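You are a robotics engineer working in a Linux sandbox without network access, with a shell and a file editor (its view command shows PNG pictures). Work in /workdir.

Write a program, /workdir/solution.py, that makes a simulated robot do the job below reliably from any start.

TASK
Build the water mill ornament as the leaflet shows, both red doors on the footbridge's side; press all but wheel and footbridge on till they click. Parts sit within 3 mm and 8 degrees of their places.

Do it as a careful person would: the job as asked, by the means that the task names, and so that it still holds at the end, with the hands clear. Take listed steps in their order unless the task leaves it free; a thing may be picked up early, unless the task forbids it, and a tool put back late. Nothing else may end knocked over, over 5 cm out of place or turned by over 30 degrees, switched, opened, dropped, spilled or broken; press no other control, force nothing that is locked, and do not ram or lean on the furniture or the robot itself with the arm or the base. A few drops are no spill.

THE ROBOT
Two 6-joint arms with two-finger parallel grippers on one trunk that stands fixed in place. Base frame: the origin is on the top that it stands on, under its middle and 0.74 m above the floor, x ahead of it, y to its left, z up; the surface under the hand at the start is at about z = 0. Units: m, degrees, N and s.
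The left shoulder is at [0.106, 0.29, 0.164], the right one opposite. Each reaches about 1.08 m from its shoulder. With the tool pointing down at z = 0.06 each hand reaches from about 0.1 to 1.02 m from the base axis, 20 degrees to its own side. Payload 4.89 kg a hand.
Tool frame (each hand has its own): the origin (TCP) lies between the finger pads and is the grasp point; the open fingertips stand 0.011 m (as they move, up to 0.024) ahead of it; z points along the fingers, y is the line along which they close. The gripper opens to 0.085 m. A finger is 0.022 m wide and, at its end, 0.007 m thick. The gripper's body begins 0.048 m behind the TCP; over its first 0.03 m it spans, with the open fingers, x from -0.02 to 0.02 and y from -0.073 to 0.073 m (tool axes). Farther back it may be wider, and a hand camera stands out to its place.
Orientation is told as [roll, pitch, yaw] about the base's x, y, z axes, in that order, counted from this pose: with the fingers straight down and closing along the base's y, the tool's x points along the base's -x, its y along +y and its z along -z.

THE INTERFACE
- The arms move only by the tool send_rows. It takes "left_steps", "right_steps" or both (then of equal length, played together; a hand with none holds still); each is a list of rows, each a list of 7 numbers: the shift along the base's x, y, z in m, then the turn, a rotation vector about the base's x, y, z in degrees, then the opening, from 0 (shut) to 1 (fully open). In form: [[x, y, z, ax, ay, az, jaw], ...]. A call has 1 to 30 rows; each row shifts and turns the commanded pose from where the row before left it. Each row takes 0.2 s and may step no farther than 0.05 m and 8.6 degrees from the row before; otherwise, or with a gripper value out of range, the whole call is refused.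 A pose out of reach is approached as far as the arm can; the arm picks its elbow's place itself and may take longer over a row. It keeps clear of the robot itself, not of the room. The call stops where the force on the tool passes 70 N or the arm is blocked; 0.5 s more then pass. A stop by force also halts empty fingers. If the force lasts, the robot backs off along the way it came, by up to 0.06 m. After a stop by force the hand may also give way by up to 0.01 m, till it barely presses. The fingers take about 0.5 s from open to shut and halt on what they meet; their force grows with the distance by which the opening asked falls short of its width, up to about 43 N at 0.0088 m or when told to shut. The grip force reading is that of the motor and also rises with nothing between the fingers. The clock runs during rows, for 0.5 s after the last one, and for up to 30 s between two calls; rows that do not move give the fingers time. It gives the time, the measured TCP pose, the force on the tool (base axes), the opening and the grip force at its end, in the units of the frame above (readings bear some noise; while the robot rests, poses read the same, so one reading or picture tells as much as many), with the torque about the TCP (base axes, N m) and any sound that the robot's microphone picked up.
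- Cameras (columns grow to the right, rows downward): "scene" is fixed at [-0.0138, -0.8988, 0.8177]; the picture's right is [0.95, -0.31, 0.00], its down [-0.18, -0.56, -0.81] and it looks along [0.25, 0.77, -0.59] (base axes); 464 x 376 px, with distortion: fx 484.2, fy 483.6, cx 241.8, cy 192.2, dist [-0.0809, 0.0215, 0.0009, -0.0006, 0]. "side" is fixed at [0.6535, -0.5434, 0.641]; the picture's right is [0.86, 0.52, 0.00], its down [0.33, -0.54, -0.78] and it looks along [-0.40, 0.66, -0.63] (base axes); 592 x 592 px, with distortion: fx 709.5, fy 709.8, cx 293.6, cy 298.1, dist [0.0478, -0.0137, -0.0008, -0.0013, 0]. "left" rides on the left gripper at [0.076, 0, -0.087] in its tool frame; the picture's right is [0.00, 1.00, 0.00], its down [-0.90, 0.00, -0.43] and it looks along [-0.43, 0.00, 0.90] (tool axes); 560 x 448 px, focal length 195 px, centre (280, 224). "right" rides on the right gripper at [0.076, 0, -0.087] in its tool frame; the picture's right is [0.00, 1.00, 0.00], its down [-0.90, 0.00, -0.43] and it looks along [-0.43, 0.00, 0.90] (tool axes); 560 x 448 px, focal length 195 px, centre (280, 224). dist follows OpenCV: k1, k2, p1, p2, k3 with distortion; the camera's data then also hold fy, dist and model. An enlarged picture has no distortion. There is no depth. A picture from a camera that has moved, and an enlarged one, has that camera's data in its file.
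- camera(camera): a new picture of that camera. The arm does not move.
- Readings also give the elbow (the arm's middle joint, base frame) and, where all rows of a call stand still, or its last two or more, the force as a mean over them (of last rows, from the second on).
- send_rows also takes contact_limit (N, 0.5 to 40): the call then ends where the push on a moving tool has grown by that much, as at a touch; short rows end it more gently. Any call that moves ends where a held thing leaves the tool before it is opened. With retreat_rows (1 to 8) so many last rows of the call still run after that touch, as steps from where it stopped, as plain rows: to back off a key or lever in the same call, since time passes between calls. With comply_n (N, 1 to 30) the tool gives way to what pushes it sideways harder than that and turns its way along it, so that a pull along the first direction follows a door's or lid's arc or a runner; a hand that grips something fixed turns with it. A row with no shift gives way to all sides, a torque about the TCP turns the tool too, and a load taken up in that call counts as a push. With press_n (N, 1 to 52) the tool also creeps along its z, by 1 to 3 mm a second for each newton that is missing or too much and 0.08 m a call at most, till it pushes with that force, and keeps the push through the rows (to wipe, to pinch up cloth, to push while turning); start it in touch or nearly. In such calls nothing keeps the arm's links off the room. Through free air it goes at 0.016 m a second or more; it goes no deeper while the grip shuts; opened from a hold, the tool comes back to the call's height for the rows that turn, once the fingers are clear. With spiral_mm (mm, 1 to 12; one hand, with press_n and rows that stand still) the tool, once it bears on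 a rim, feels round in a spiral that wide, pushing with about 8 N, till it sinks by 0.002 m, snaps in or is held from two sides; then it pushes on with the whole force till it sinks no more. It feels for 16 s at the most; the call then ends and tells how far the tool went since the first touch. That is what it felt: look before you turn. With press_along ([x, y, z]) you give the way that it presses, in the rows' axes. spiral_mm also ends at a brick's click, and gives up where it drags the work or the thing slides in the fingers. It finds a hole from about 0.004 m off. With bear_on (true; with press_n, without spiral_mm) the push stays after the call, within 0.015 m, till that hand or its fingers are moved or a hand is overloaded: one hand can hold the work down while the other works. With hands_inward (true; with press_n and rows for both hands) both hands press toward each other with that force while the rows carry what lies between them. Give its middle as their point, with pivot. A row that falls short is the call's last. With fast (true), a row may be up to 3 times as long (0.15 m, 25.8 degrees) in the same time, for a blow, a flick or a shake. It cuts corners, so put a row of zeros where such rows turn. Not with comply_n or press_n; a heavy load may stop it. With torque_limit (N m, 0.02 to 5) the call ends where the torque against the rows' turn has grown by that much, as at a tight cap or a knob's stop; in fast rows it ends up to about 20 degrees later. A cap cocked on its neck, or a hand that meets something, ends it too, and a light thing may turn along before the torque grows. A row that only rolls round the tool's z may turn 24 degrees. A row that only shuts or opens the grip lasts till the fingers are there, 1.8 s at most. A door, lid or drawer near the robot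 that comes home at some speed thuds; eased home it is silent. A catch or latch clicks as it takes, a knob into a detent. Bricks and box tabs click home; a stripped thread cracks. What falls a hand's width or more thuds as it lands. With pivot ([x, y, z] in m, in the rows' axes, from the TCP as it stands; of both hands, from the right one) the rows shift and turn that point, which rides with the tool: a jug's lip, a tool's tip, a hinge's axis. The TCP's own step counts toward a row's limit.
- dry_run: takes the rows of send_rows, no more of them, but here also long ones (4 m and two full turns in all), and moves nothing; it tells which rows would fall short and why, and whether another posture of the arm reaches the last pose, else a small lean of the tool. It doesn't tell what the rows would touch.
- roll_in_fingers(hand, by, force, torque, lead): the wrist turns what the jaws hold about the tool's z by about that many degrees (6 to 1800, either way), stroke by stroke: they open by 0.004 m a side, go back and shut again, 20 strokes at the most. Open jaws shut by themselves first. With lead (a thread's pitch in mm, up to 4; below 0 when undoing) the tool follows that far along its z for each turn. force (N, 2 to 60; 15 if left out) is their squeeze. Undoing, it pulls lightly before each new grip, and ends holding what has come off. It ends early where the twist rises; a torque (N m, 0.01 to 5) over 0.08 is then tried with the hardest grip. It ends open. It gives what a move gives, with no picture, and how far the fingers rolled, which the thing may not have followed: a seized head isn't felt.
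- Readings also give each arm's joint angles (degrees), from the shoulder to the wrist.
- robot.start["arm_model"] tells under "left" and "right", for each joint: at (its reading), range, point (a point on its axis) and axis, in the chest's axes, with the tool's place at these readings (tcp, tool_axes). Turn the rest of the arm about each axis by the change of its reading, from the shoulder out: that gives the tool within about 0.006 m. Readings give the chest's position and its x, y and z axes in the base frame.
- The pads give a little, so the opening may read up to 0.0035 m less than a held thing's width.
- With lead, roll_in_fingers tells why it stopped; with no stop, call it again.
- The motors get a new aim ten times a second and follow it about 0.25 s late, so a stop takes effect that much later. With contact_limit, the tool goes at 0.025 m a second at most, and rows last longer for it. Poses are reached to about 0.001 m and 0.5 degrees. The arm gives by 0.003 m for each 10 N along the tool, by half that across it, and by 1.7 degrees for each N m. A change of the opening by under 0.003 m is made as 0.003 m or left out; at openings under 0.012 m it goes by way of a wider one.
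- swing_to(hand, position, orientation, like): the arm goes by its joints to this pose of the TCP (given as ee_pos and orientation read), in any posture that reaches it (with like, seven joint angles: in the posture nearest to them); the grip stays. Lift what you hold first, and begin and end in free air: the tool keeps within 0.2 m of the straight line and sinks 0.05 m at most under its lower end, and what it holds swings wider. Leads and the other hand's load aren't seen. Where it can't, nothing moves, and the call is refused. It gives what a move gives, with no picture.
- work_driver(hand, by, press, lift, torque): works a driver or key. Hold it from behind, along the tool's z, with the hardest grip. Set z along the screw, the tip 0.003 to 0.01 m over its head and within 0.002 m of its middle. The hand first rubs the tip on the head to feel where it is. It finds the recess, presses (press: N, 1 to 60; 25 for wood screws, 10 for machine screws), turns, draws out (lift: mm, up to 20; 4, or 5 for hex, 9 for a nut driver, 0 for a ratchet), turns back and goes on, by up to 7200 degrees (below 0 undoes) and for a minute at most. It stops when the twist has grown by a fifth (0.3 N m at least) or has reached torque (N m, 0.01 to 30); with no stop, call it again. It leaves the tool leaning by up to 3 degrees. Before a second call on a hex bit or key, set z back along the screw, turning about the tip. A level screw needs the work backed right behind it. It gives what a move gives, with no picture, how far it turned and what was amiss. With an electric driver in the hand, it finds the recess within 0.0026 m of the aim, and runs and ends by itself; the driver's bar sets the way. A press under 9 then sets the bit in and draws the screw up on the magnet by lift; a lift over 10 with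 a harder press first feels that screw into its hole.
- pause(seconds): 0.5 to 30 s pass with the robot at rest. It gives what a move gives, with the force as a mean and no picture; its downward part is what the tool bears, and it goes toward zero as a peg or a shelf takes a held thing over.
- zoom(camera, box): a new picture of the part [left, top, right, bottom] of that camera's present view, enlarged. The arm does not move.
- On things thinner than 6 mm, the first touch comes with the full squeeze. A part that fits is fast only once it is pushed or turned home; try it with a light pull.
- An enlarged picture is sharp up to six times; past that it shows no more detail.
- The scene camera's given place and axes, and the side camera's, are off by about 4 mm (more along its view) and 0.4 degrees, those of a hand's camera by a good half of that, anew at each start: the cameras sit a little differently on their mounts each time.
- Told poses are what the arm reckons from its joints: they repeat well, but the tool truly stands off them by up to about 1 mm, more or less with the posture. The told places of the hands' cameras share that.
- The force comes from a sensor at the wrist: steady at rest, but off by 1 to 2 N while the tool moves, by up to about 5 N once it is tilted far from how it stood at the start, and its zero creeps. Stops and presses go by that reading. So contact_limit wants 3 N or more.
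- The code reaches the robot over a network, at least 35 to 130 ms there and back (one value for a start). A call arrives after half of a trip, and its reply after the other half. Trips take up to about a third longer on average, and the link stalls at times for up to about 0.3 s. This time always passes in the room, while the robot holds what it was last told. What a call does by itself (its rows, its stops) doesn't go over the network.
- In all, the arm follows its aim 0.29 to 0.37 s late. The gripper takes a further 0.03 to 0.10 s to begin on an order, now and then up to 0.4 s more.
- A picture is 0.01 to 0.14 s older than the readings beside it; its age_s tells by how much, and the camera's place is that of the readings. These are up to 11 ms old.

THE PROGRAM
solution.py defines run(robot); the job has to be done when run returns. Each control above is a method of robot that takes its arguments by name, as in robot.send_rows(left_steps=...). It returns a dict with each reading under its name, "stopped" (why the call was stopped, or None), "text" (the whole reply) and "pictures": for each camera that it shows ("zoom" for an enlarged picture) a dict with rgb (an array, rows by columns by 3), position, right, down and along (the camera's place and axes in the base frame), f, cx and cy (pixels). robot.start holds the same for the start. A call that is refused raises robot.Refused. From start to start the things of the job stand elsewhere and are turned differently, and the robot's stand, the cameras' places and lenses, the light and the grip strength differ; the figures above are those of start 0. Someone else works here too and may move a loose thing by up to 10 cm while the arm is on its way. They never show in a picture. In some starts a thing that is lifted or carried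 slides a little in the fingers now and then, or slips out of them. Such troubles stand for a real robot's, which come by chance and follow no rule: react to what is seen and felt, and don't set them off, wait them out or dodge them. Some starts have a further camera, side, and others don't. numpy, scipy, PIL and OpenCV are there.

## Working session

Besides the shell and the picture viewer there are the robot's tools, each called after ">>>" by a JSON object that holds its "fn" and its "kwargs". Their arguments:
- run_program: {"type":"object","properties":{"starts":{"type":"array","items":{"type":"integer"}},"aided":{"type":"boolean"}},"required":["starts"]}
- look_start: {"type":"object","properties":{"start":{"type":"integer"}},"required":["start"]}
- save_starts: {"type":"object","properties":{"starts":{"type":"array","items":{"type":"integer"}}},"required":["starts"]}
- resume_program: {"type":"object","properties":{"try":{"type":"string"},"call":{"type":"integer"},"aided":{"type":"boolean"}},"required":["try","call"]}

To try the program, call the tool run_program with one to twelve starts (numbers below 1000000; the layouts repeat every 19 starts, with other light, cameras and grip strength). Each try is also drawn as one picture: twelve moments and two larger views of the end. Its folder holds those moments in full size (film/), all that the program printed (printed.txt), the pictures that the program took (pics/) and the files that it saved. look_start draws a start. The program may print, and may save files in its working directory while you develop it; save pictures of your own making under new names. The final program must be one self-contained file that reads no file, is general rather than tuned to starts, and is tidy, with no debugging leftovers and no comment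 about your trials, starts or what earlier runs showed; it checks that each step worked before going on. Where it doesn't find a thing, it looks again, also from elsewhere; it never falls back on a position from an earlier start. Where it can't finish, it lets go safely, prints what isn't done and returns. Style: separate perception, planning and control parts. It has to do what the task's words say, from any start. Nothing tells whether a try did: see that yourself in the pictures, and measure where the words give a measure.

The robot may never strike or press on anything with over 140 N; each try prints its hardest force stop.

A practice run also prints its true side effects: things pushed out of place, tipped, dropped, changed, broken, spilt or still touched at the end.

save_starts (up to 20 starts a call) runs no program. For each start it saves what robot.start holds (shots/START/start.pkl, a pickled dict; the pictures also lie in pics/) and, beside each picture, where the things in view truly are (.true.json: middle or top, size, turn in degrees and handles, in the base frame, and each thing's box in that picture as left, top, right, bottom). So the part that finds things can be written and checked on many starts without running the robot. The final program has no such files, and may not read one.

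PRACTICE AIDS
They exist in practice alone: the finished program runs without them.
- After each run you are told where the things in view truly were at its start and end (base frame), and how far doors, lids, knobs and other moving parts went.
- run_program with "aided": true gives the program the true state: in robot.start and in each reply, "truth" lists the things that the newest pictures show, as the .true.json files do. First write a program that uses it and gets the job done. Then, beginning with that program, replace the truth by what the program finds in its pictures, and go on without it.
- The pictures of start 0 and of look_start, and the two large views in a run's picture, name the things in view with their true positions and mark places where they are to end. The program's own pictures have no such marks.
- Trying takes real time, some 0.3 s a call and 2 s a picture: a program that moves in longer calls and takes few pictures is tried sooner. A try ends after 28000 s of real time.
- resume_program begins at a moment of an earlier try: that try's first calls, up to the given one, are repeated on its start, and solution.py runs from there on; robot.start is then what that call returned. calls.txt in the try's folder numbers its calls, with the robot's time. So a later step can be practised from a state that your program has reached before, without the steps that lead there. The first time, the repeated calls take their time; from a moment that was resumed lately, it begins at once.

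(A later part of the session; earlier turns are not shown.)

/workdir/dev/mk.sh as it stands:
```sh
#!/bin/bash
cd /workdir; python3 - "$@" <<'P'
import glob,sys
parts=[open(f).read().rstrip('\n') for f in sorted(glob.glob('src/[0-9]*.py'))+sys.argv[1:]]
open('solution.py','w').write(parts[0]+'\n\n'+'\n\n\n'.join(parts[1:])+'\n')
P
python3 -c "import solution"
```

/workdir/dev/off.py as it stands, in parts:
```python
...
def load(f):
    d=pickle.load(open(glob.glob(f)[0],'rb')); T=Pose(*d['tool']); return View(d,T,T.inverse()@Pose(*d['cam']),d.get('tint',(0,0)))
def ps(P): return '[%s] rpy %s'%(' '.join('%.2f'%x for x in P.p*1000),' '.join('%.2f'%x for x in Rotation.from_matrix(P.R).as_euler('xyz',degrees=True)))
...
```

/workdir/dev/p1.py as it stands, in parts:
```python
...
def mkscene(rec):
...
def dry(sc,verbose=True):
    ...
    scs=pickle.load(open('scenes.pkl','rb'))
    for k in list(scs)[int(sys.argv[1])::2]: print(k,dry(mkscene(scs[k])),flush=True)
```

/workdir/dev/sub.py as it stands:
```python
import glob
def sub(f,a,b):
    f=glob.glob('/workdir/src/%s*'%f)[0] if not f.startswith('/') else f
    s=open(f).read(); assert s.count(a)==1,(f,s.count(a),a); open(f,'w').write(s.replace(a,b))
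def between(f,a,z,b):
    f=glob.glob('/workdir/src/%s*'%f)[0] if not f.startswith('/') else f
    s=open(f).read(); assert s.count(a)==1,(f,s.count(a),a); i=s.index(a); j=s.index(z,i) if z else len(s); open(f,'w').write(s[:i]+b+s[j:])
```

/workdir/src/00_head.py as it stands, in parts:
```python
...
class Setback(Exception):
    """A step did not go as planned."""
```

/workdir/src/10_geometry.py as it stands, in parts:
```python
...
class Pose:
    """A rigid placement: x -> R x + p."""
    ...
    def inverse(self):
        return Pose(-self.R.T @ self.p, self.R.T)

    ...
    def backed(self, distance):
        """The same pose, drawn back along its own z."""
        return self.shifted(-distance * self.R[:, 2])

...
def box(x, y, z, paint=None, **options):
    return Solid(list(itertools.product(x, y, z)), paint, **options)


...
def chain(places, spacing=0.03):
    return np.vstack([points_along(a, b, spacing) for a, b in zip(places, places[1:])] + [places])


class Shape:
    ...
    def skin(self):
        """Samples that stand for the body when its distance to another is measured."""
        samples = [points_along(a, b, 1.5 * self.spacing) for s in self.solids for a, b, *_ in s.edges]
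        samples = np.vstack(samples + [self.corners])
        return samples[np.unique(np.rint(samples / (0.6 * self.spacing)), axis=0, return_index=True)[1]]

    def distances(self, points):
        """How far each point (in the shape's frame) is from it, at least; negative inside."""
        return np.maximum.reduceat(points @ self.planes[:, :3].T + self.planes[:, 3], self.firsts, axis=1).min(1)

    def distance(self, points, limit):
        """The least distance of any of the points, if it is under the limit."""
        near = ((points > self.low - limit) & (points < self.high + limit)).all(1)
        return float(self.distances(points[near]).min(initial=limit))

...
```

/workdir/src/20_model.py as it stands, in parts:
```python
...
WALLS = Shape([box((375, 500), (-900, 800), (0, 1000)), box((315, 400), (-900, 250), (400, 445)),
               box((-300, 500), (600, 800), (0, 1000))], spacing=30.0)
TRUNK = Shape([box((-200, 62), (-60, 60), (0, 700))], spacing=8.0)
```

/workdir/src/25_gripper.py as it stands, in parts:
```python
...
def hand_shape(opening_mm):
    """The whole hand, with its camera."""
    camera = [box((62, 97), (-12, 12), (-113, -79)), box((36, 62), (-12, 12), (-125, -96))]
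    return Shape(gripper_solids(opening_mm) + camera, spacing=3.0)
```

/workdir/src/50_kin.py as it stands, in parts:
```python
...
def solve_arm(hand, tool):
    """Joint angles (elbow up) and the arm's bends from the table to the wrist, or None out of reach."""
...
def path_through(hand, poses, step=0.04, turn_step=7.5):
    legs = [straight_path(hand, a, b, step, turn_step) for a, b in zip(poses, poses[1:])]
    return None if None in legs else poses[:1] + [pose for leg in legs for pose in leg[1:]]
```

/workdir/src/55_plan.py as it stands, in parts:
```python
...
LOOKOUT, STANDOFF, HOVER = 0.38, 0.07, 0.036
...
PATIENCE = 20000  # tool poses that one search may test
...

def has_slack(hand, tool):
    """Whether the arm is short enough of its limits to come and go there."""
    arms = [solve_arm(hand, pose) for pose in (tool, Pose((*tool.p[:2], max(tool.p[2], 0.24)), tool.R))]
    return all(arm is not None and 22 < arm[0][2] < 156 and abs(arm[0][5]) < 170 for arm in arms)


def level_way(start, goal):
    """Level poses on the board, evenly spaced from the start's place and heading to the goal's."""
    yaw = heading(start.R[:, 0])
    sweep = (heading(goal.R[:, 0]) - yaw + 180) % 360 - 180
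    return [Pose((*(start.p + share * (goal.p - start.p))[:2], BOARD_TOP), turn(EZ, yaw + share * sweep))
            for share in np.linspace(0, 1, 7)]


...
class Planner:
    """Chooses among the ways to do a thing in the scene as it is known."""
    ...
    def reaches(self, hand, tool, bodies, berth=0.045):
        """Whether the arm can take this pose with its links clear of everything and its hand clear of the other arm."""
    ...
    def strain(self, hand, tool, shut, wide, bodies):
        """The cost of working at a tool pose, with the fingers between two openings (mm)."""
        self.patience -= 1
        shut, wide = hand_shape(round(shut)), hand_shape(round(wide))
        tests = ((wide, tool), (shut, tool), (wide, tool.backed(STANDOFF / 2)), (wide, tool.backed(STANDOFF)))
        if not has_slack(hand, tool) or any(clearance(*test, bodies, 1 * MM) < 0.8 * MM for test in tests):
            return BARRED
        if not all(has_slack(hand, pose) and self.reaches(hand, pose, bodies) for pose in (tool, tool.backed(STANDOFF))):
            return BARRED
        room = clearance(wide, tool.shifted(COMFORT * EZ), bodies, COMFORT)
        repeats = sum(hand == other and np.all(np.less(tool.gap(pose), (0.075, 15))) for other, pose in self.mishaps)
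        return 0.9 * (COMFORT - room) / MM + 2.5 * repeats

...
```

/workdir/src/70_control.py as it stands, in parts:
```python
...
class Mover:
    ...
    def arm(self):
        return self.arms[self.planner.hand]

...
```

```bash
cd /workdir; ls shots | tr '\n' ' '; ls shots/22/ shots/22/pics; cat dev/tile.py; grep -l WALL dev/*.py; cat dev/a.out dev/b.out | grep "^3[14]" | cut -c1-300
```

```text
0 1 10 11 12 13 14 15 16 17 18 2 3 37 4 5 56 57 58 6 60 61 62 63 64 66 67 68 69 7 70 71 72 73 74 75 8 9 94 import cv2,numpy as np,sys
def tile(files,out,cols=3,scale=1.0,label=False):
    import os
    if os.path.exists(out): os.remove(out)
    ims=[cv2.imread(f) if isinstance(f,str) else f for f in files]
    h=max(i.shape[0] for i in ims); w=max(i.shape[1] for i in ims)
    o=[]
    for k,i in enumerate(ims):
        z=np.zeros((h,w,3),np.uint8); z[:i.shape[0],:i.shape[1]]=i
        if label and isinstance(files[k],str): cv2.putText(z,files[k].split('/')[-1][:-4],(4,18),0,0.6,(0,255,255),2)
        o.append(z)
    while len(o)%cols: o.append(np.zeros((h,w,3),np.uint8))
    im=np.vstack([np.hstack(o[k:k+cols]) for k in range(0,len(o),cols)])
    if scale!=1: im=cv2.resize(im,None,fx=scale,fy=scale,interpolation=cv2.INTER_AREA if scale<1 else cv2.INTER_CUBIC)
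    cv2.imwrite(out,im)
if __name__=='__main__':
    tile(sys.argv[4:],sys.argv[1],int(sys.argv[2]),float(sys.argv[3]),True)ls: cannot access 'shots/22/': No such file or directory
ls: cannot access 'shots/22/pics': No such file or directory
```

>>> {"fn": "look_start", "kwargs": {"start": 22}}

```text
t: 0.0
left_ee_pos: [0.5229, 0.2035, 0.3573]
left_orientation: [0.0, 0.0, 0.0]
left_contact_force: [0.0, 0.0, 0.0]
left_torque: [0.0, 0.0, 0.0]
left_opening: 0.0851
left_finger_force: 0.1
left_joint angles: [9.9, 0.1, 0.0, 88.3, 88.5, 90.0, 9.8]
left_elbow: [0.06, 0.4131, 0.5892]
right_ee_pos: [0.5178, -0.2173, 0.2674]
right_orientation: [-0.1, -0.2, 0.0]
right_contact_force: [0.0, 0.0, 0.0]
right_torque: [0.0, 0.0, 0.0]
right_opening: 0.0851
right_finger_force: 0.0
right_joint angles: [8.4, -0.3, 0.0, 102.0, 101.9, 90.1, 8.4]
right_elbow: [0.0571, -0.4129, 0.5889]
chest position: [-0.0001, -0.0001, 0.164]
chest axes: [[1.0, 0.0, 0.0], [0.0, 1.0, 0.0], [0.0, 0.0, 1.0]]
pictures: runs/024_start22/pics/000_scene.png, runs/024_start22/pics/000_right.png, runs/024_start22/pics/000_left.png, runs/024_start22/pics/000_side.png
```

```bash
cd /workdir; python3 dev/tile.py view/a.png 3 1.2 runs/024_start22/pics/000_scene.png shots/0/pics/000_scene.png shots/1/pics/000_scene.png shots/2/pics/000_scene.png shots/5/pics/000_scene.png shots/7/pics/000_scene.png; ls -la view/a.png
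```

```text
-rw-r--r-- 1 agent agent 2322797 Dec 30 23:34 view/a.png
```

View /workdir/view/a.png

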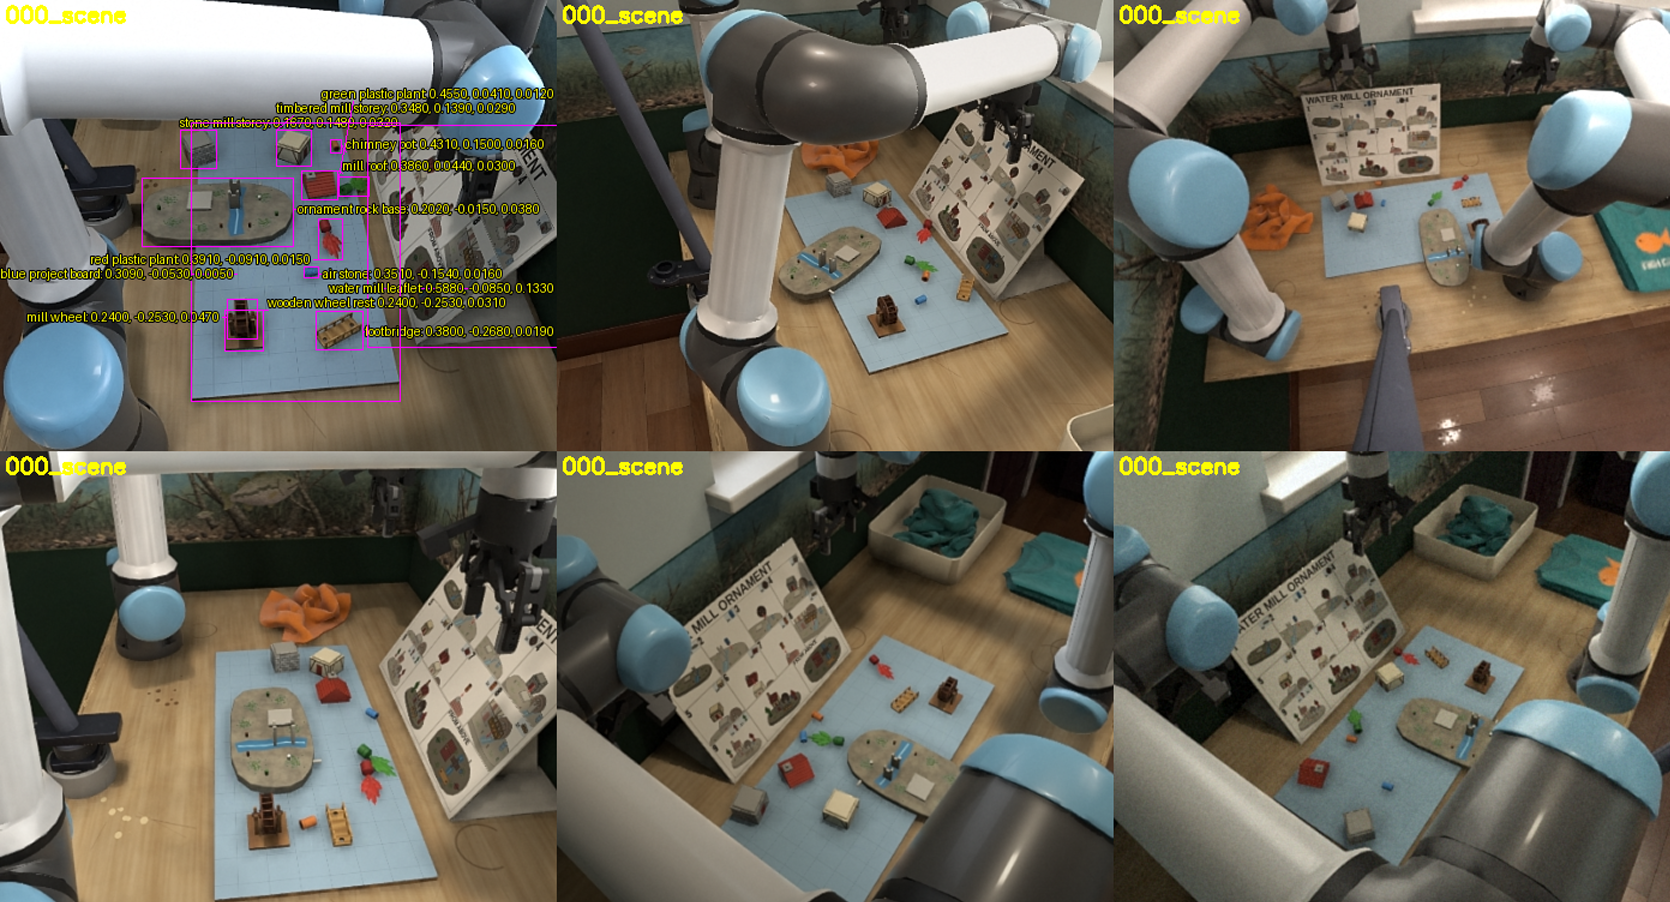

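```bash
cd /workdir; cat > dev/q6.py <<'E'
import json,numpy as np,cv2
def P(s,u,v,z=0):
    c=json.load(open(f'shots/{s}/pics/000_scene.json')); K=np.array([[c.get('fx',c.get('f')),0,c['cx']],[0,c.get('fy',c.get('f')),c['cy']],[0,0,1]])
    x,y=cv2.undistortPoints(np.array([[[u,v]]],float),K,np.array(c.get('dist',[0]*5),float))[0,0]
    r=x*np.array(c['right'])+y*np.array(c['down'])+np.array(c['along']); p=np.array(c['position']); q=p+r*(z-p[2])/r[2]
    t=json.load(open(f'shots/{s}/pics/000_scene.true.json')); t=t if isinstance(t,list) else t['things']
    b=[x for x in t if 'board' in x['name']][0]
    return q.round(3),b['centre'],b['yaw']
for s,u,v in [(2,230/1.2,(590-451)/1.2),(2,400/1.2,(583-451)/1.2),(1,(1210-1114)/1.2,150/1.2),(1,(1203-1114)/1.2,375/1.2)]: print(s,P(s,u,v))
E
python3 dev/q6.py
```

```text
2 (array([0.24 , 0.724, 0.   ]), [0.354, 0.052, 0.005], -90.0)
2 (array([0.725, 0.721, 0.   ]), [0.354, 0.052, 0.005], -90.0)
1 (array([0.736, 0.643, 0.   ]), [0.302, -0.105, 0.005], -88.0)
1 (array([-0.079,  0.554,  0.   ]), [0.302, -0.105, 0.005], -88.0)
```

```bash
cd /workdir/dev; python3 - <<'E'
from sub import *
sub('20','box((-300, 500), (600, 800), (0, 1000))','box((-900, 500), (640, 800), (0, 1000))')
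s=open('p1.py').read().replace("for k in list(scs)[int(sys.argv[1])::2]","for k in sys.argv[1:]"); open('p1.py','w').write(s)
E
export OMP_NUM_THREADS=1; (timeout 300 python3 p1.py 22 31 20 > a.out 2>&1 &) ; timeout 300 python3 p1.py 34 29 > b.out 2>&1; sleep 20; cat a.out b.out | cut -c1-400
```

```text
[394.35 47.12 60.40] rpy 180.00 15.00 -0.00 [186.43 67.27 94.40] rpy 180.00 15.00 106.35 [array([  29.,   18.,  112.,  117.,   83., -152.]), array([ 44., -13., 147., 147.,  83., -29.])]
22 bas(1.3 0/0) d22/70 air(1.1 0/0) air(9.0 38/52) air(1.6 0/0) whe(1.2 1/0) sto(1.9 7/7) tim(1.3 0/0) roo(1.4 0/0) <left> chi(11.0 35/52) chi(1.6 0/0) foo(3.4 15/15) gre(1.3 0/0) gre(8.4 53/45) gre(4.1 15/15) !!SETBACK no clear path ['    if m.part is not BASE: go(U.shifted(HOVER*EZ),round(g.width),Load(m.part,g,g.tool.inverse()))', '                           ~~^^^^^^^^^^^^^^^^^^^^^^^^^^^^^^^^^^
34 bas(1.2 0/0) d40/40 air(7.2 30/60) air(1.6 0/0) whe(1.2 2/0) sto(2.0 0/0) tim(2.0 7/8) roo(1.4 0/0) chi(5.5 8/8) chi(6.7 43/45) chi(1.6 0/0) foo(1.6 0/0) gre(1.3 0/0) <left> gre(12.4 38/60) gre(5.1 0/0) press:l7 red(7.9 45/52) red(4.0 15/15) 43s
29 !!cal3 bas(1.4 2/7) d54/6 air(1.1 0/0) air(7.1 30/60) air(1.6 0/0) whe(1.1 2/0) <left> sto(5.4 0/0) tim(1.4 0/0) roo(1.6 0/0) chi(6.5 43/45) chi(1.6 0/0) foo(1.7 0/0) gre(1.2 0/0) <right> gre(11.8 45/52) gre(4.2 15/15) press:r7 red(8.0 45/52) red(4.1 15/15) 48s
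```

```bash
cd /workdir/dev; export OMP_NUM_THREADS=1; cat > q7.py <<'E'
from p1 import *
import signal
scs=pickle.load(open('scenes.pkl','rb'))
def h(*a): print('SLOW',' < '.join(f.name for f in traceback.extract_stack())); raise Setback('slow')
signal.signal(signal.SIGALRM,h); signal.alarm(90)
cr=Planner.crossing
def crossing(self,a,b,o,l):
    try: return cr(self,a,b,o,l)
    except Setback:
        bodies=self.scene.bodies(l and l.part)
        for z in (0.2,0.24,0.3):
          ends=[Pose((*e.p[:2],z),e.R) for e in (a,b)]
          for tool in (path_through(self.hand,ends) or []):
            A=solve_arm(self.hand,tool); bb=A[1]
            fingers, wrist = tool(hand_shape(85).skin[::8]), chain([*bb[5:], tool.backed(0.2).p]); ua,fa=chain(bb[:4]),chain(bb[4:6])
            if not self.reaches(self.hand,tool,bodies,0.025): print(ps(tool),A[0].round(),np.array([cdist(fingers,ua).min(),cdist(wrist,ua).min(),cdist(fingers,fa).min(),TRUNK.distances(chain(bb[2:5])).min()]).round(3),[ (i,round(s.distance(p.inverse()(chain(bb[4:])),.056),3)) for i,(s,p) in enumerate(bodies) if s.distance(p.inverse()(chain(bb[4:])),.056)<.056])
          print(z,path_through(self.hand,ends) is not None)
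        raise
Planner.crossing=crossing
print(dry(mkscene(scs[sys.argv[1]]),False))
E
python3 q7.py 31 > a.out & python3 q7.py 22 | cut -c1-250; wait; cat a.out | cut -c1-300
```

```text
[197.98 66.15 200.00] rpy 179.35 13.94 100.36 [ 43. -24. 134. 122.  82. -36.] [0.263 0.28  0.135 0.258] [(1, 0.05)]
[186.43 67.27 200.00] rpy 180.00 15.00 106.35 [ 44. -25. 136. 124.  83. -29.] [0.25  0.273 0.133 0.261] [(1, 0.039)]
0.2 True
[209.54 65.03 240.00] rpy 178.91 12.92 94.41 [ 41. -24. 128. 114.  82. -44.] [0.294 0.309 0.137 0.256] [(1, 0.051)]
[197.98 66.15 240.00] rpy 179.35 13.94 100.36 [ 43. -26. 129. 115.  82. -36.] [0.281 0.303 0.135 0.258] [(1, 0.04)]
[186.43 67.27 240.00] rpy 180.00 15.00 106.35 [ 44. -28. 131. 116.  83. -29.] [0.27  0.297 0.133 0.261] [(1, 0.029)]
0.24 True
[221.09 63.91 300.00] rpy 178.67 11.97 88.48 [ 40. -24. 118. 103.  81. -51.] [0.331 0.345 0.141 0.254] [(1, 0.055)]
[209.54 65.03 300.00] rpy 178.91 12.92 94.41 [ 41. -26. 120. 104.  82. -44.] [0.322 0.34  0.137 0.256] [(1, 0.045)]
[197.98 66.15 300.00] rpy 179.35 13.94 100.36 [ 43. -27. 121. 105.  82. -36.] [0.31  0.335 0.135 0.258] [(1, 0.034)]
[186.43 67.27 300.00] rpy 180.00 15.00 106.35 [ 44. -29. 123. 107.  83. -29.] [0.299 0.33  0.133 0.261] [(1, 0.023)]
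0.3 True
[394.35 47.12 60.40] rpy 180.00 15.00 -0.00 [186.43 67.27 94.40] rpy 180.00 15.00 106.35 [array([  29.,   18.,  112.,  117.,   83., -152.]), array([ 44., -13., 147., 147.,  83., -29.])]
bas(1.3 0/0) d22/70 air(1.1 0/0) air(9.0 38/52) air(1.6 0/0) whe(1.2 1/0) sto(1.9 7/7) tim(1.3 0/0) roo(1.4 0/0) <left> chi(11.0 35/52) chi(1.6 0/0) foo(3.4 15/15) gre(1.3 0/0) gre(8.4 53/45) gre(4.1 15/15) !!SETBACK no clear path  56s
SLOW <module> < dry < next_move < afresh < route < put_aside < best_move < pick_strain < grip_strain < strain < <genexpr> < clearance < separation < __call__ < h
air(7.2 30/60) air(1.6 0/0) whe(1.1 1/0) !!view <left> sto(6.1 15/15) sto(2.6 7/7) tim(1.4 0/0) roo(1.5 0/0) chi(1.1 2/2) !!SETBACK slow  86s

20 bas(1.6 8/7) d78/60 air(1.1 0/0) air(7.2 30/60) air(1.6 0/0) whe(2.8 15/15) sto(1.3 0/0) tim(1.2 0/0) roo(1.4 0/0) chi(4.3 2/2) chi(6.5 43/45) chi(1.6 0/0) foo(1.6 0/0) gre(7.8 45/52) gre(4.2 15/15) press:r7 red(7.8 45/52) red(4.0 15/15) press:r7 55s
```

```bash
cd /workdir/dev; python3 - <<'E'
from sub import *
between('55','def has_slack','def level_way','''def raised(tool):
    return Pose((*tool.p[:2], max(tool.p[2], 0.24)), tool.R)


def has_slack(hand, tool):
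    """Whether the arm is short enough of its limits to come and go there."""
    arms = [solve_arm(hand, pose) for pose in (tool, raised(tool))]
    return all(arm is not None and 22 < arm[0][2] < 156 and abs(arm[0][5]) < 170 for arm in arms)


''')
sub('55','for pose in (tool, tool.backed(STANDOFF))):','for pose in (tool, tool.backed(STANDOFF), raised(tool))):')
E
export OMP_NUM_THREADS=1; cat > q8.py <<'E'
from p1 import *
import signal
scs=pickle.load(open('scenes.pkl','rb'))
def h(*a): raise Setback('slow')
signal.signal(signal.SIGALRM,h); signal.alarm(200)
af=Planner.afresh
def afresh(self,f,*a,**k):
    t0=time.time(); r=af(self,f,*a,**k)
    if time.time()-t0>2: print(f.__name__,a[0].name,ps(a[1]),a[3:] if f.__name__=='route' else '',r and (r.hand,r.cost,ps(r.goal)),PATIENCE-self.patience,'%.0fs'%(time.time()-t0),flush=True)
    return r
Planner.afresh=afresh
print(dry(mkscene(scs[sys.argv[1]]),False))
E
python3 q8.py 31 > a.out & python3 q8.py 22 | cut -c1-300; wait; cat a.out | cut -c1-300
```

```text
route stone storey [166.54 146.91 9.00] rpy -0.00 -0.00 -68.91 (0, 9) ('right', np.float64(1.86568931123446), '[222.59 0.83 27.00] rpy 0.00 0.00 -73.65') 628 3s
route footbridge [382.65 -269.17 9.00] rpy -0.00 -0.00 -153.54 (0, 9) ('left', np.float64(3.3812035699358276), '[183.31 -78.43 27.00] rpy 0.00 0.00 106.35') 659 3s
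route green plant [426.84 17.08 20.69] rpy 97.91 -7.43 130.39 (2, 9) ('left', np.float64(1.2503578715841477), '[366.79 16.16 20.69] rpy 97.91 -7.43 141.47') 334 3s
route green plant [366.79 16.16 20.69] rpy 97.91 -7.43 141.47 (1, 9) ('left', np.float64(8.383653150878912), '[390.42 47.12 9.00] rpy 0.00 0.00 180.00') 296 2s
bas(1.3 0/0) d22/70 air(1.1 0/0) air(9.0 38/52) air(1.6 0/0) whe(1.2 1/0) sto(1.9 7/7) tim(1.3 0/0) roo(1.4 0/0) <left> chi(11.0 35/52) chi(1.6 0/0) foo(3.4 15/15) gre(1.3 0/0) gre(8.4 53/45) gre(5.2 0/0) press:l7 <right> red(12.4 53/45) red(4.1 15/15) 54s
route stone storey [109.96 240.53 0.00] rpy -0.00 0.00 27.27 (0, 9) None 3000 6s
route stone storey [109.96 240.53 0.00] rpy -0.00 0.00 27.27 (1, 9) ('left', np.float64(6.136353539765175), '[236.70 289.68 9.00] rpy 0.00 0.00 30.00') 11916 32s
route stone storey [236.70 289.68 9.00] rpy 0.00 0.00 30.00 (0, 9) ('left', np.float64(2.6047444190981013), '[233.99 59.23 27.00] rpy 0.00 -0.00 -93.18') 1834 6s
air(7.2 30/60) air(1.6 0/0) whe(1.1 1/0) !!view <left> sto(6.1 15/15) sto(2.6 7/7) tim(1.4 0/0) roo(1.5 0/0) chi(1.1 2/2) <right> chi(11.0 28/60) chi(1.6 0/0) foo(1.9 0/0) gre(1.3 0/0) gre(7.8 45/52) gre(5.1 0/0) press:r7 red(1.3 0/0) red(7.9 45/52) red(4.1 15/15) 92s
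```

```bash
cd /workdir; bash dev/mk.sh dev/log.py; rm -f log.txt; rm -rf old/src_024; cp -r src old/src_024
```

```text
(no output)
```

>>> {"fn": "run_program", "kwargs": {"starts": [1,6,56,18,12], "aided": true}}

```text
start 1: the program ran to its end; ended at 1559 s after 746 calls; force stops 0; side effects: none; picture: runs/025_start1/film.png
truly, at the start (base frame, m): ornament rock base middle [0.195, -0.183, 0.038], turned -178.0 degrees; mill wheel middle [0.237, -0.307, 0.047], turned -88.0 degrees; footbridge middle [0.337, -0.309, 0.019], turned -88.0 degrees; air stone middle [0.379, -0.013, 0.016], turned -110.0 degrees; stone mill storey middle [0.401, 0.131, 0.032], turned -68.0 degrees; timbered mill storey middle [0.312, 0.076, 0.029], turned 68.0 degrees; mill roof middle [0.397, 0.051, 0.03], turned -174.0 degrees; chimney pot middle [0.466, -0.005, 0.007], turned -13.0 degrees; green plastic plant middle [0.375, -0.193, 0.015], turned 46.0 degrees; red plastic plant middle [0.419, -0.287, 0.015], turned -146.0 degrees; water mill leaflet middle [0.577, -0.02, 0.133], turned -92.0 degrees; wooden wheel rest middle [0.237, -0.307, 0.031], turned -88.0 degrees; blue project board middle [0.302, -0.105, 0.005], turned -88.0 degrees
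truly, at the end (base frame, m): ornament rock base middle [0.244, -0.123, 0.038], turned -118.0 degrees; mill wheel middle [0.247, -0.16, 0.061], turned -118.0 degrees; footbridge middle [0.191, -0.134, 0.037], turned -118.0 degrees; air stone middle [0.23, -0.198, 0.038], turned -130.0 degrees; stone mill storey middle [0.276, -0.104, 0.05], turned -118.0 degrees; timbered mill storey middle [0.276, -0.104, 0.087], turned -118.0 degrees; mill roof middle [0.276, -0.104, 0.122], turned -118.0 degrees; chimney pot middle [0.283, -0.09, 0.147], turned 11.0 degrees; green plastic plant middle [0.295, -0.035, 0.066], turned 58.0 degrees; red plastic plant middle [0.182, -0.207, 0.066], turned -128.0 degrees
Setback: the air stone sits badly in the fingers.
The air stone is on.
The wheel is on.
The stone storey is on.
The timbered storey is on.
The roof is on.
The chimney pot is on.
The footbridge is on.
The green plant is on.
The red plant is on.
The wheel is on.
The footbridge is on.
The water mill is built.

start 6: the program ran to its end; ended at 1222 s after 620 calls; force stops 0; side effects: none; picture: runs/025_start6/film.png
truly, at the start (base frame, m): ornament rock base middle [0.21, -0.006, 0.037], turned -89.0 degrees; mill wheel middle [0.3, -0.2, 0.047], turned -90.0 degrees; footbridge middle [0.422, -0.128, 0.019], turned -84.0 degrees; air stone middle [0.441, -0.19, 0.016], turned 173.0 degrees; stone mill storey middle [0.387, 0.278, 0.032], turned 80.0 degrees; timbered mill storey middle [0.364, 0.127, 0.029], turned -60.0 degrees; mill roof middle [0.431, 0.019, 0.03], turned 168.0 degrees; chimney pot middle [0.358, 0.019, 0.016], turned -118.0 degrees; green plastic plant middle [0.345, -0.135, 0.015], turned 176.0 degrees; red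 plastic plant middle [0.387, -0.049, 0.015], turned 69.0 degrees; water mill leaflet middle [0.642, -0.032, 0.133], turned -90.0 degrees; wooden wheel rest middle [0.3, -0.2, 0.031], turned -90.0 degrees; blue project board middle [0.37, 0.0, 0.005], turned -90.0 degrees; orange towel middle [0.439, 0.469, 0.022], its own corners [[0.529, 0.48, 0.003], [0.446, 0.569, 0.003], [0.355, 0.58, 0.022], [0.358, 0.341, 0.005]], 30% lying open
truly, at the end (base frame, m): ornament rock base middle [0.265, -0.006, 0.038], turned -90.0 degrees; mill wheel middle [0.284, -0.038, 0.061], turned -90.0 degrees; footbridge middle [0.225, -0.041, 0.037], turned -90.0 degrees; air stone middle [0.288, -0.08, 0.038], turned -95.0 degrees; stone mill storey middle [0.284, 0.024, 0.05], turned -90.0 degrees; timbered mill storey middle [0.284, 0.024, 0.087], turned -90.0 degrees; mill roof middle [0.284, 0.024, 0.122], turned -90.0 degrees; chimney pot middle [0.284, 0.04, 0.147], turned 141.0 degrees; green plastic plant middle [0.268, 0.095, 0.066], turned 78.0 degrees; red plastic plant middle [0.25, -0.109, 0.066], turned 80.0 degrees
The air stone is on.
The wheel is on.
The stone storey is on.
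The timbered storey is on.
The roof is on.
The chimney pot is on.
The footbridge is on.
The green plant is on.
The red plant is on.
The wheel is on.
The footbridge is on.
The water mill is built.

start 56: the program ran to its end; ended at 2004 s after 990 calls; force stops 0; side effects: none; picture: runs/025_start56/film.png
truly, at the start (base frame, m): ornament rock base middle [0.22, -0.001, 0.038], turned -90.0 degrees; mill wheel middle [0.2, -0.2, 0.047], turned -90.0 degrees; footbridge middle [0.312, -0.216, 0.019], turned 2.0 degrees; air stone middle [0.317, -0.141, 0.016], turned 142.0 degrees; stone mill storey middle [0.164, 0.229, 0.032], turned -59.0 degrees; timbered mill storey middle [0.317, 0.204, 0.029], turned -62.0 degrees; mill roof middle [0.397, 0.109, 0.03], turned 3.0 degrees; chimney pot middle [0.393, -0.066, 0.016], turned -113.0 degrees; green plastic plant middle [0.357, 0.013, 0.015], turned 92.0 degrees; red plastic plant middle [0.398, -0.155, 0.015], turned 79.0 degrees; water mill leaflet middle [0.548, 0.013, 0.133], turned -91.0 degrees; orange towel middle [0.339, 0.469, 0.022], its own corners [[0.429, 0.48, 0.003], [0.346, 0.569, 0.003], [0.255, 0.58, 0.022], [0.258, 0.341, 0.005]], 30% lying open; blue project board middle [0.27, 0.0, 0.005], turned -90.0 degrees; wooden wheel rest middle [0.2, -0.2, 0.031], turned -90.0 degrees
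truly, at the end (base frame, m): ornament rock base middle [0.221, -0.002, 0.038], turned -90.0 degrees; mill wheel middle [0.241, -0.034, 0.061], turned -90.0 degrees; footbridge middle [0.18, -0.036, 0.037], turned 90.0 degrees; air stone middle [0.244, -0.075, 0.038], turned 82.0 degrees; stone mill storey middle [0.241, 0.029, 0.05], turned -91.0 degrees; timbered mill storey middle [0.241, 0.029, 0.087], turned -90.0 degrees; mill roof middle [0.241, 0.029, 0.122], turned -91.0 degrees; chimney pot middle [0.241, 0.045, 0.147], turned 105.0 degrees; green plastic plant middle [0.225, 0.099, 0.066], turned 80.0 degrees; red plastic plant middle [0.206, -0.106, 0.066], turned -93.0 degrees
The air stone is on.
The wheel is on.
The stone storey is on.
The timbered storey is on.
The roof is on.
Setback: the left hand did not get there: stopped in row 5 (left hand): the held thing left the tool; the commanded pose is now the measured one.
The chimney pot is on.
Setback: the left hand did not get there: stopped in row 19 (left hand): the held thing left the tool; the commanded pose is now the measured one.
Setback: something lies where the footbridge was to go.
The footbridge is on.
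The green plant is on.
Setback: the red plant is not as it seemed.
The red plant is on.
The wheel is on.
Setback: the left hand did not get there: stopped in row 8 (left hand): the held thing left the tool; the commanded pose is now the measured one.
The footbridge is on.
The wheel is on.
The footbridge is on.
The water mill is built.

start 18: the program ran to its end; ended at 1428 s after 663 calls; force stops 0; side effects: none; picture: runs/025_start18/film.png
truly, at the start (base frame, m): ornament rock base middle [0.22, -0.001, 0.038], turned -90.0 degrees; mill wheel middle [0.2, -0.2, 0.047], turned -90.0 degrees; footbridge middle [0.312, -0.216, 0.019], turned 2.0 degrees; air stone middle [0.317, -0.141, 0.016], turned 142.0 degrees; stone mill storey middle [0.164, 0.229, 0.032], turned -59.0 degrees; timbered mill storey middle [0.317, 0.204, 0.029], turned -62.0 degrees; mill roof middle [0.397, 0.109, 0.03], turned 3.0 degrees; chimney pot middle [0.393, -0.066, 0.016], turned -113.0 degrees; green plastic plant middle [0.357, 0.013, 0.015], turned 92.0 degrees; red plastic plant middle [0.398, -0.155, 0.015], turned 79.0 degrees; water mill leaflet middle [0.548, 0.013, 0.133], turned -91.0 degrees
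truly, at the end (base frame, m): ornament rock base middle [0.221, -0.002, 0.038], turned -90.0 degrees; mill wheel middle [0.241, -0.032, 0.061], turned -90.0 degrees; footbridge middle [0.18, -0.036, 0.037], turned 90.0 degrees; air stone middle [0.244, -0.075, 0.038], turned 92.0 degrees; stone mill storey middle [0.24, 0.029, 0.05], turned -90.0 degrees; timbered mill storey middle [0.24, 0.029, 0.087], turned -90.0 degrees; mill roof middle [0.24, 0.029, 0.122], turned -90.0 degrees; chimney pot middle [0.24, 0.045, 0.147], turned 158.0 degrees; green plastic plant middle [0.224, 0.1, 0.066], turned 80.0 degrees; red plastic plant middle [0.206, -0.105, 0.066], turned -98.0 degrees
The air stone is on.
The wheel is on.
The stone storey is on.
The timbered storey is on.
The roof is on.
Setback: the chimney pot was not caught.
The chimney pot is on.
The footbridge is on.
The green plant is on.
The red plant is on.
The wheel is on.
The footbridge is on.
The water mill is built.

start 12: the program ran to its end; ended at 707 s after 243 calls; force stops 0; side effects: none; picture: runs/025_start12/film.png
truly, at the start (base frame, m): ornament rock base middle [0.212, 0.03, 0.038], turned -93.0 degrees; mill wheel middle [0.181, -0.168, 0.047], turned -93.0 degrees; footbridge middle [0.375, -0.001, 0.019], turned -64.0 degrees; air stone middle [0.3, 0.013, 0.016], turned 90.0 degrees; stone mill storey middle [0.116, 0.239, 0.029], turned 21.0 degrees; timbered mill storey middle [0.307, 0.241, 0.029], turned -9.0 degrees; mill roof middle [0.365, 0.142, 0.03], turned 6.0 degrees; chimney pot middle [0.249, 0.198, 0.016], turned -133.0 degrees; green plastic plant middle [0.376, -0.071, 0.015], turned -128.0 degrees; red plastic plant middle [0.332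, -0.18, 0.015], turned -7.0 degrees; water mill leaflet middle [0.535, 0.05, 0.133], turned -90.0 degrees; blue project board middle [0.262, 0.028, 0.005], turned -93.0 degrees; orange towel middle [0.339, 0.519, 0.022], its own corners [[0.429, 0.53, 0.003], [0.346, 0.619, 0.003], [0.255, 0.63, 0.022], [0.258, 0.391, 0.005]], 30% lying open; wooden wheel rest middle [0.181, -0.168, 0.031], turned -93.0 degrees
truly, at the end (base frame, m): ornament rock base middle [0.212, 0.03, 0.038], turned -93.0 degrees; mill wheel middle [0.231, -0.002, 0.061], turned -93.0 degrees; footbridge middle [0.375, -0.001, 0.019], turned -64.0 degrees; air stone middle [0.232, -0.045, 0.038], turned -74.0 degrees; stone mill storey middle [0.116, 0.239, 0.029], turned 21.0 degrees; timbered mill storey middle [0.307, 0.241, 0.029], turned -9.0 degrees; mill roof middle [0.365, 0.142, 0.03], turned 6.0 degrees; chimney pot middle [0.249, 0.198, 0.016], turned -133.0 degrees; green plastic plant middle [0.376, -0.071, 0.015], turned -128.0 degrees; red plastic plant middle [0.332, -0.18, 0.015], turned -7.0 degrees
The air stone is on.
The wheel is on.
Setback: no way to take the stone storey.
Setback: no way to take the stone storey.
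Setback: no way to take the stone storey.
Setback: no way to take the stone storey.
Setback: no way to take the stone storey.
Setback: no way to take the stone storey.
Setback: no way to take the stone storey.
Setback: no way to take the stone storey.
Setback: no way to take the stone storey.
Setback: no way to take the stone storey.
Not done: stone storey, timbered storey, roof, chimney pot, footbridge, green plant, red plant.
```

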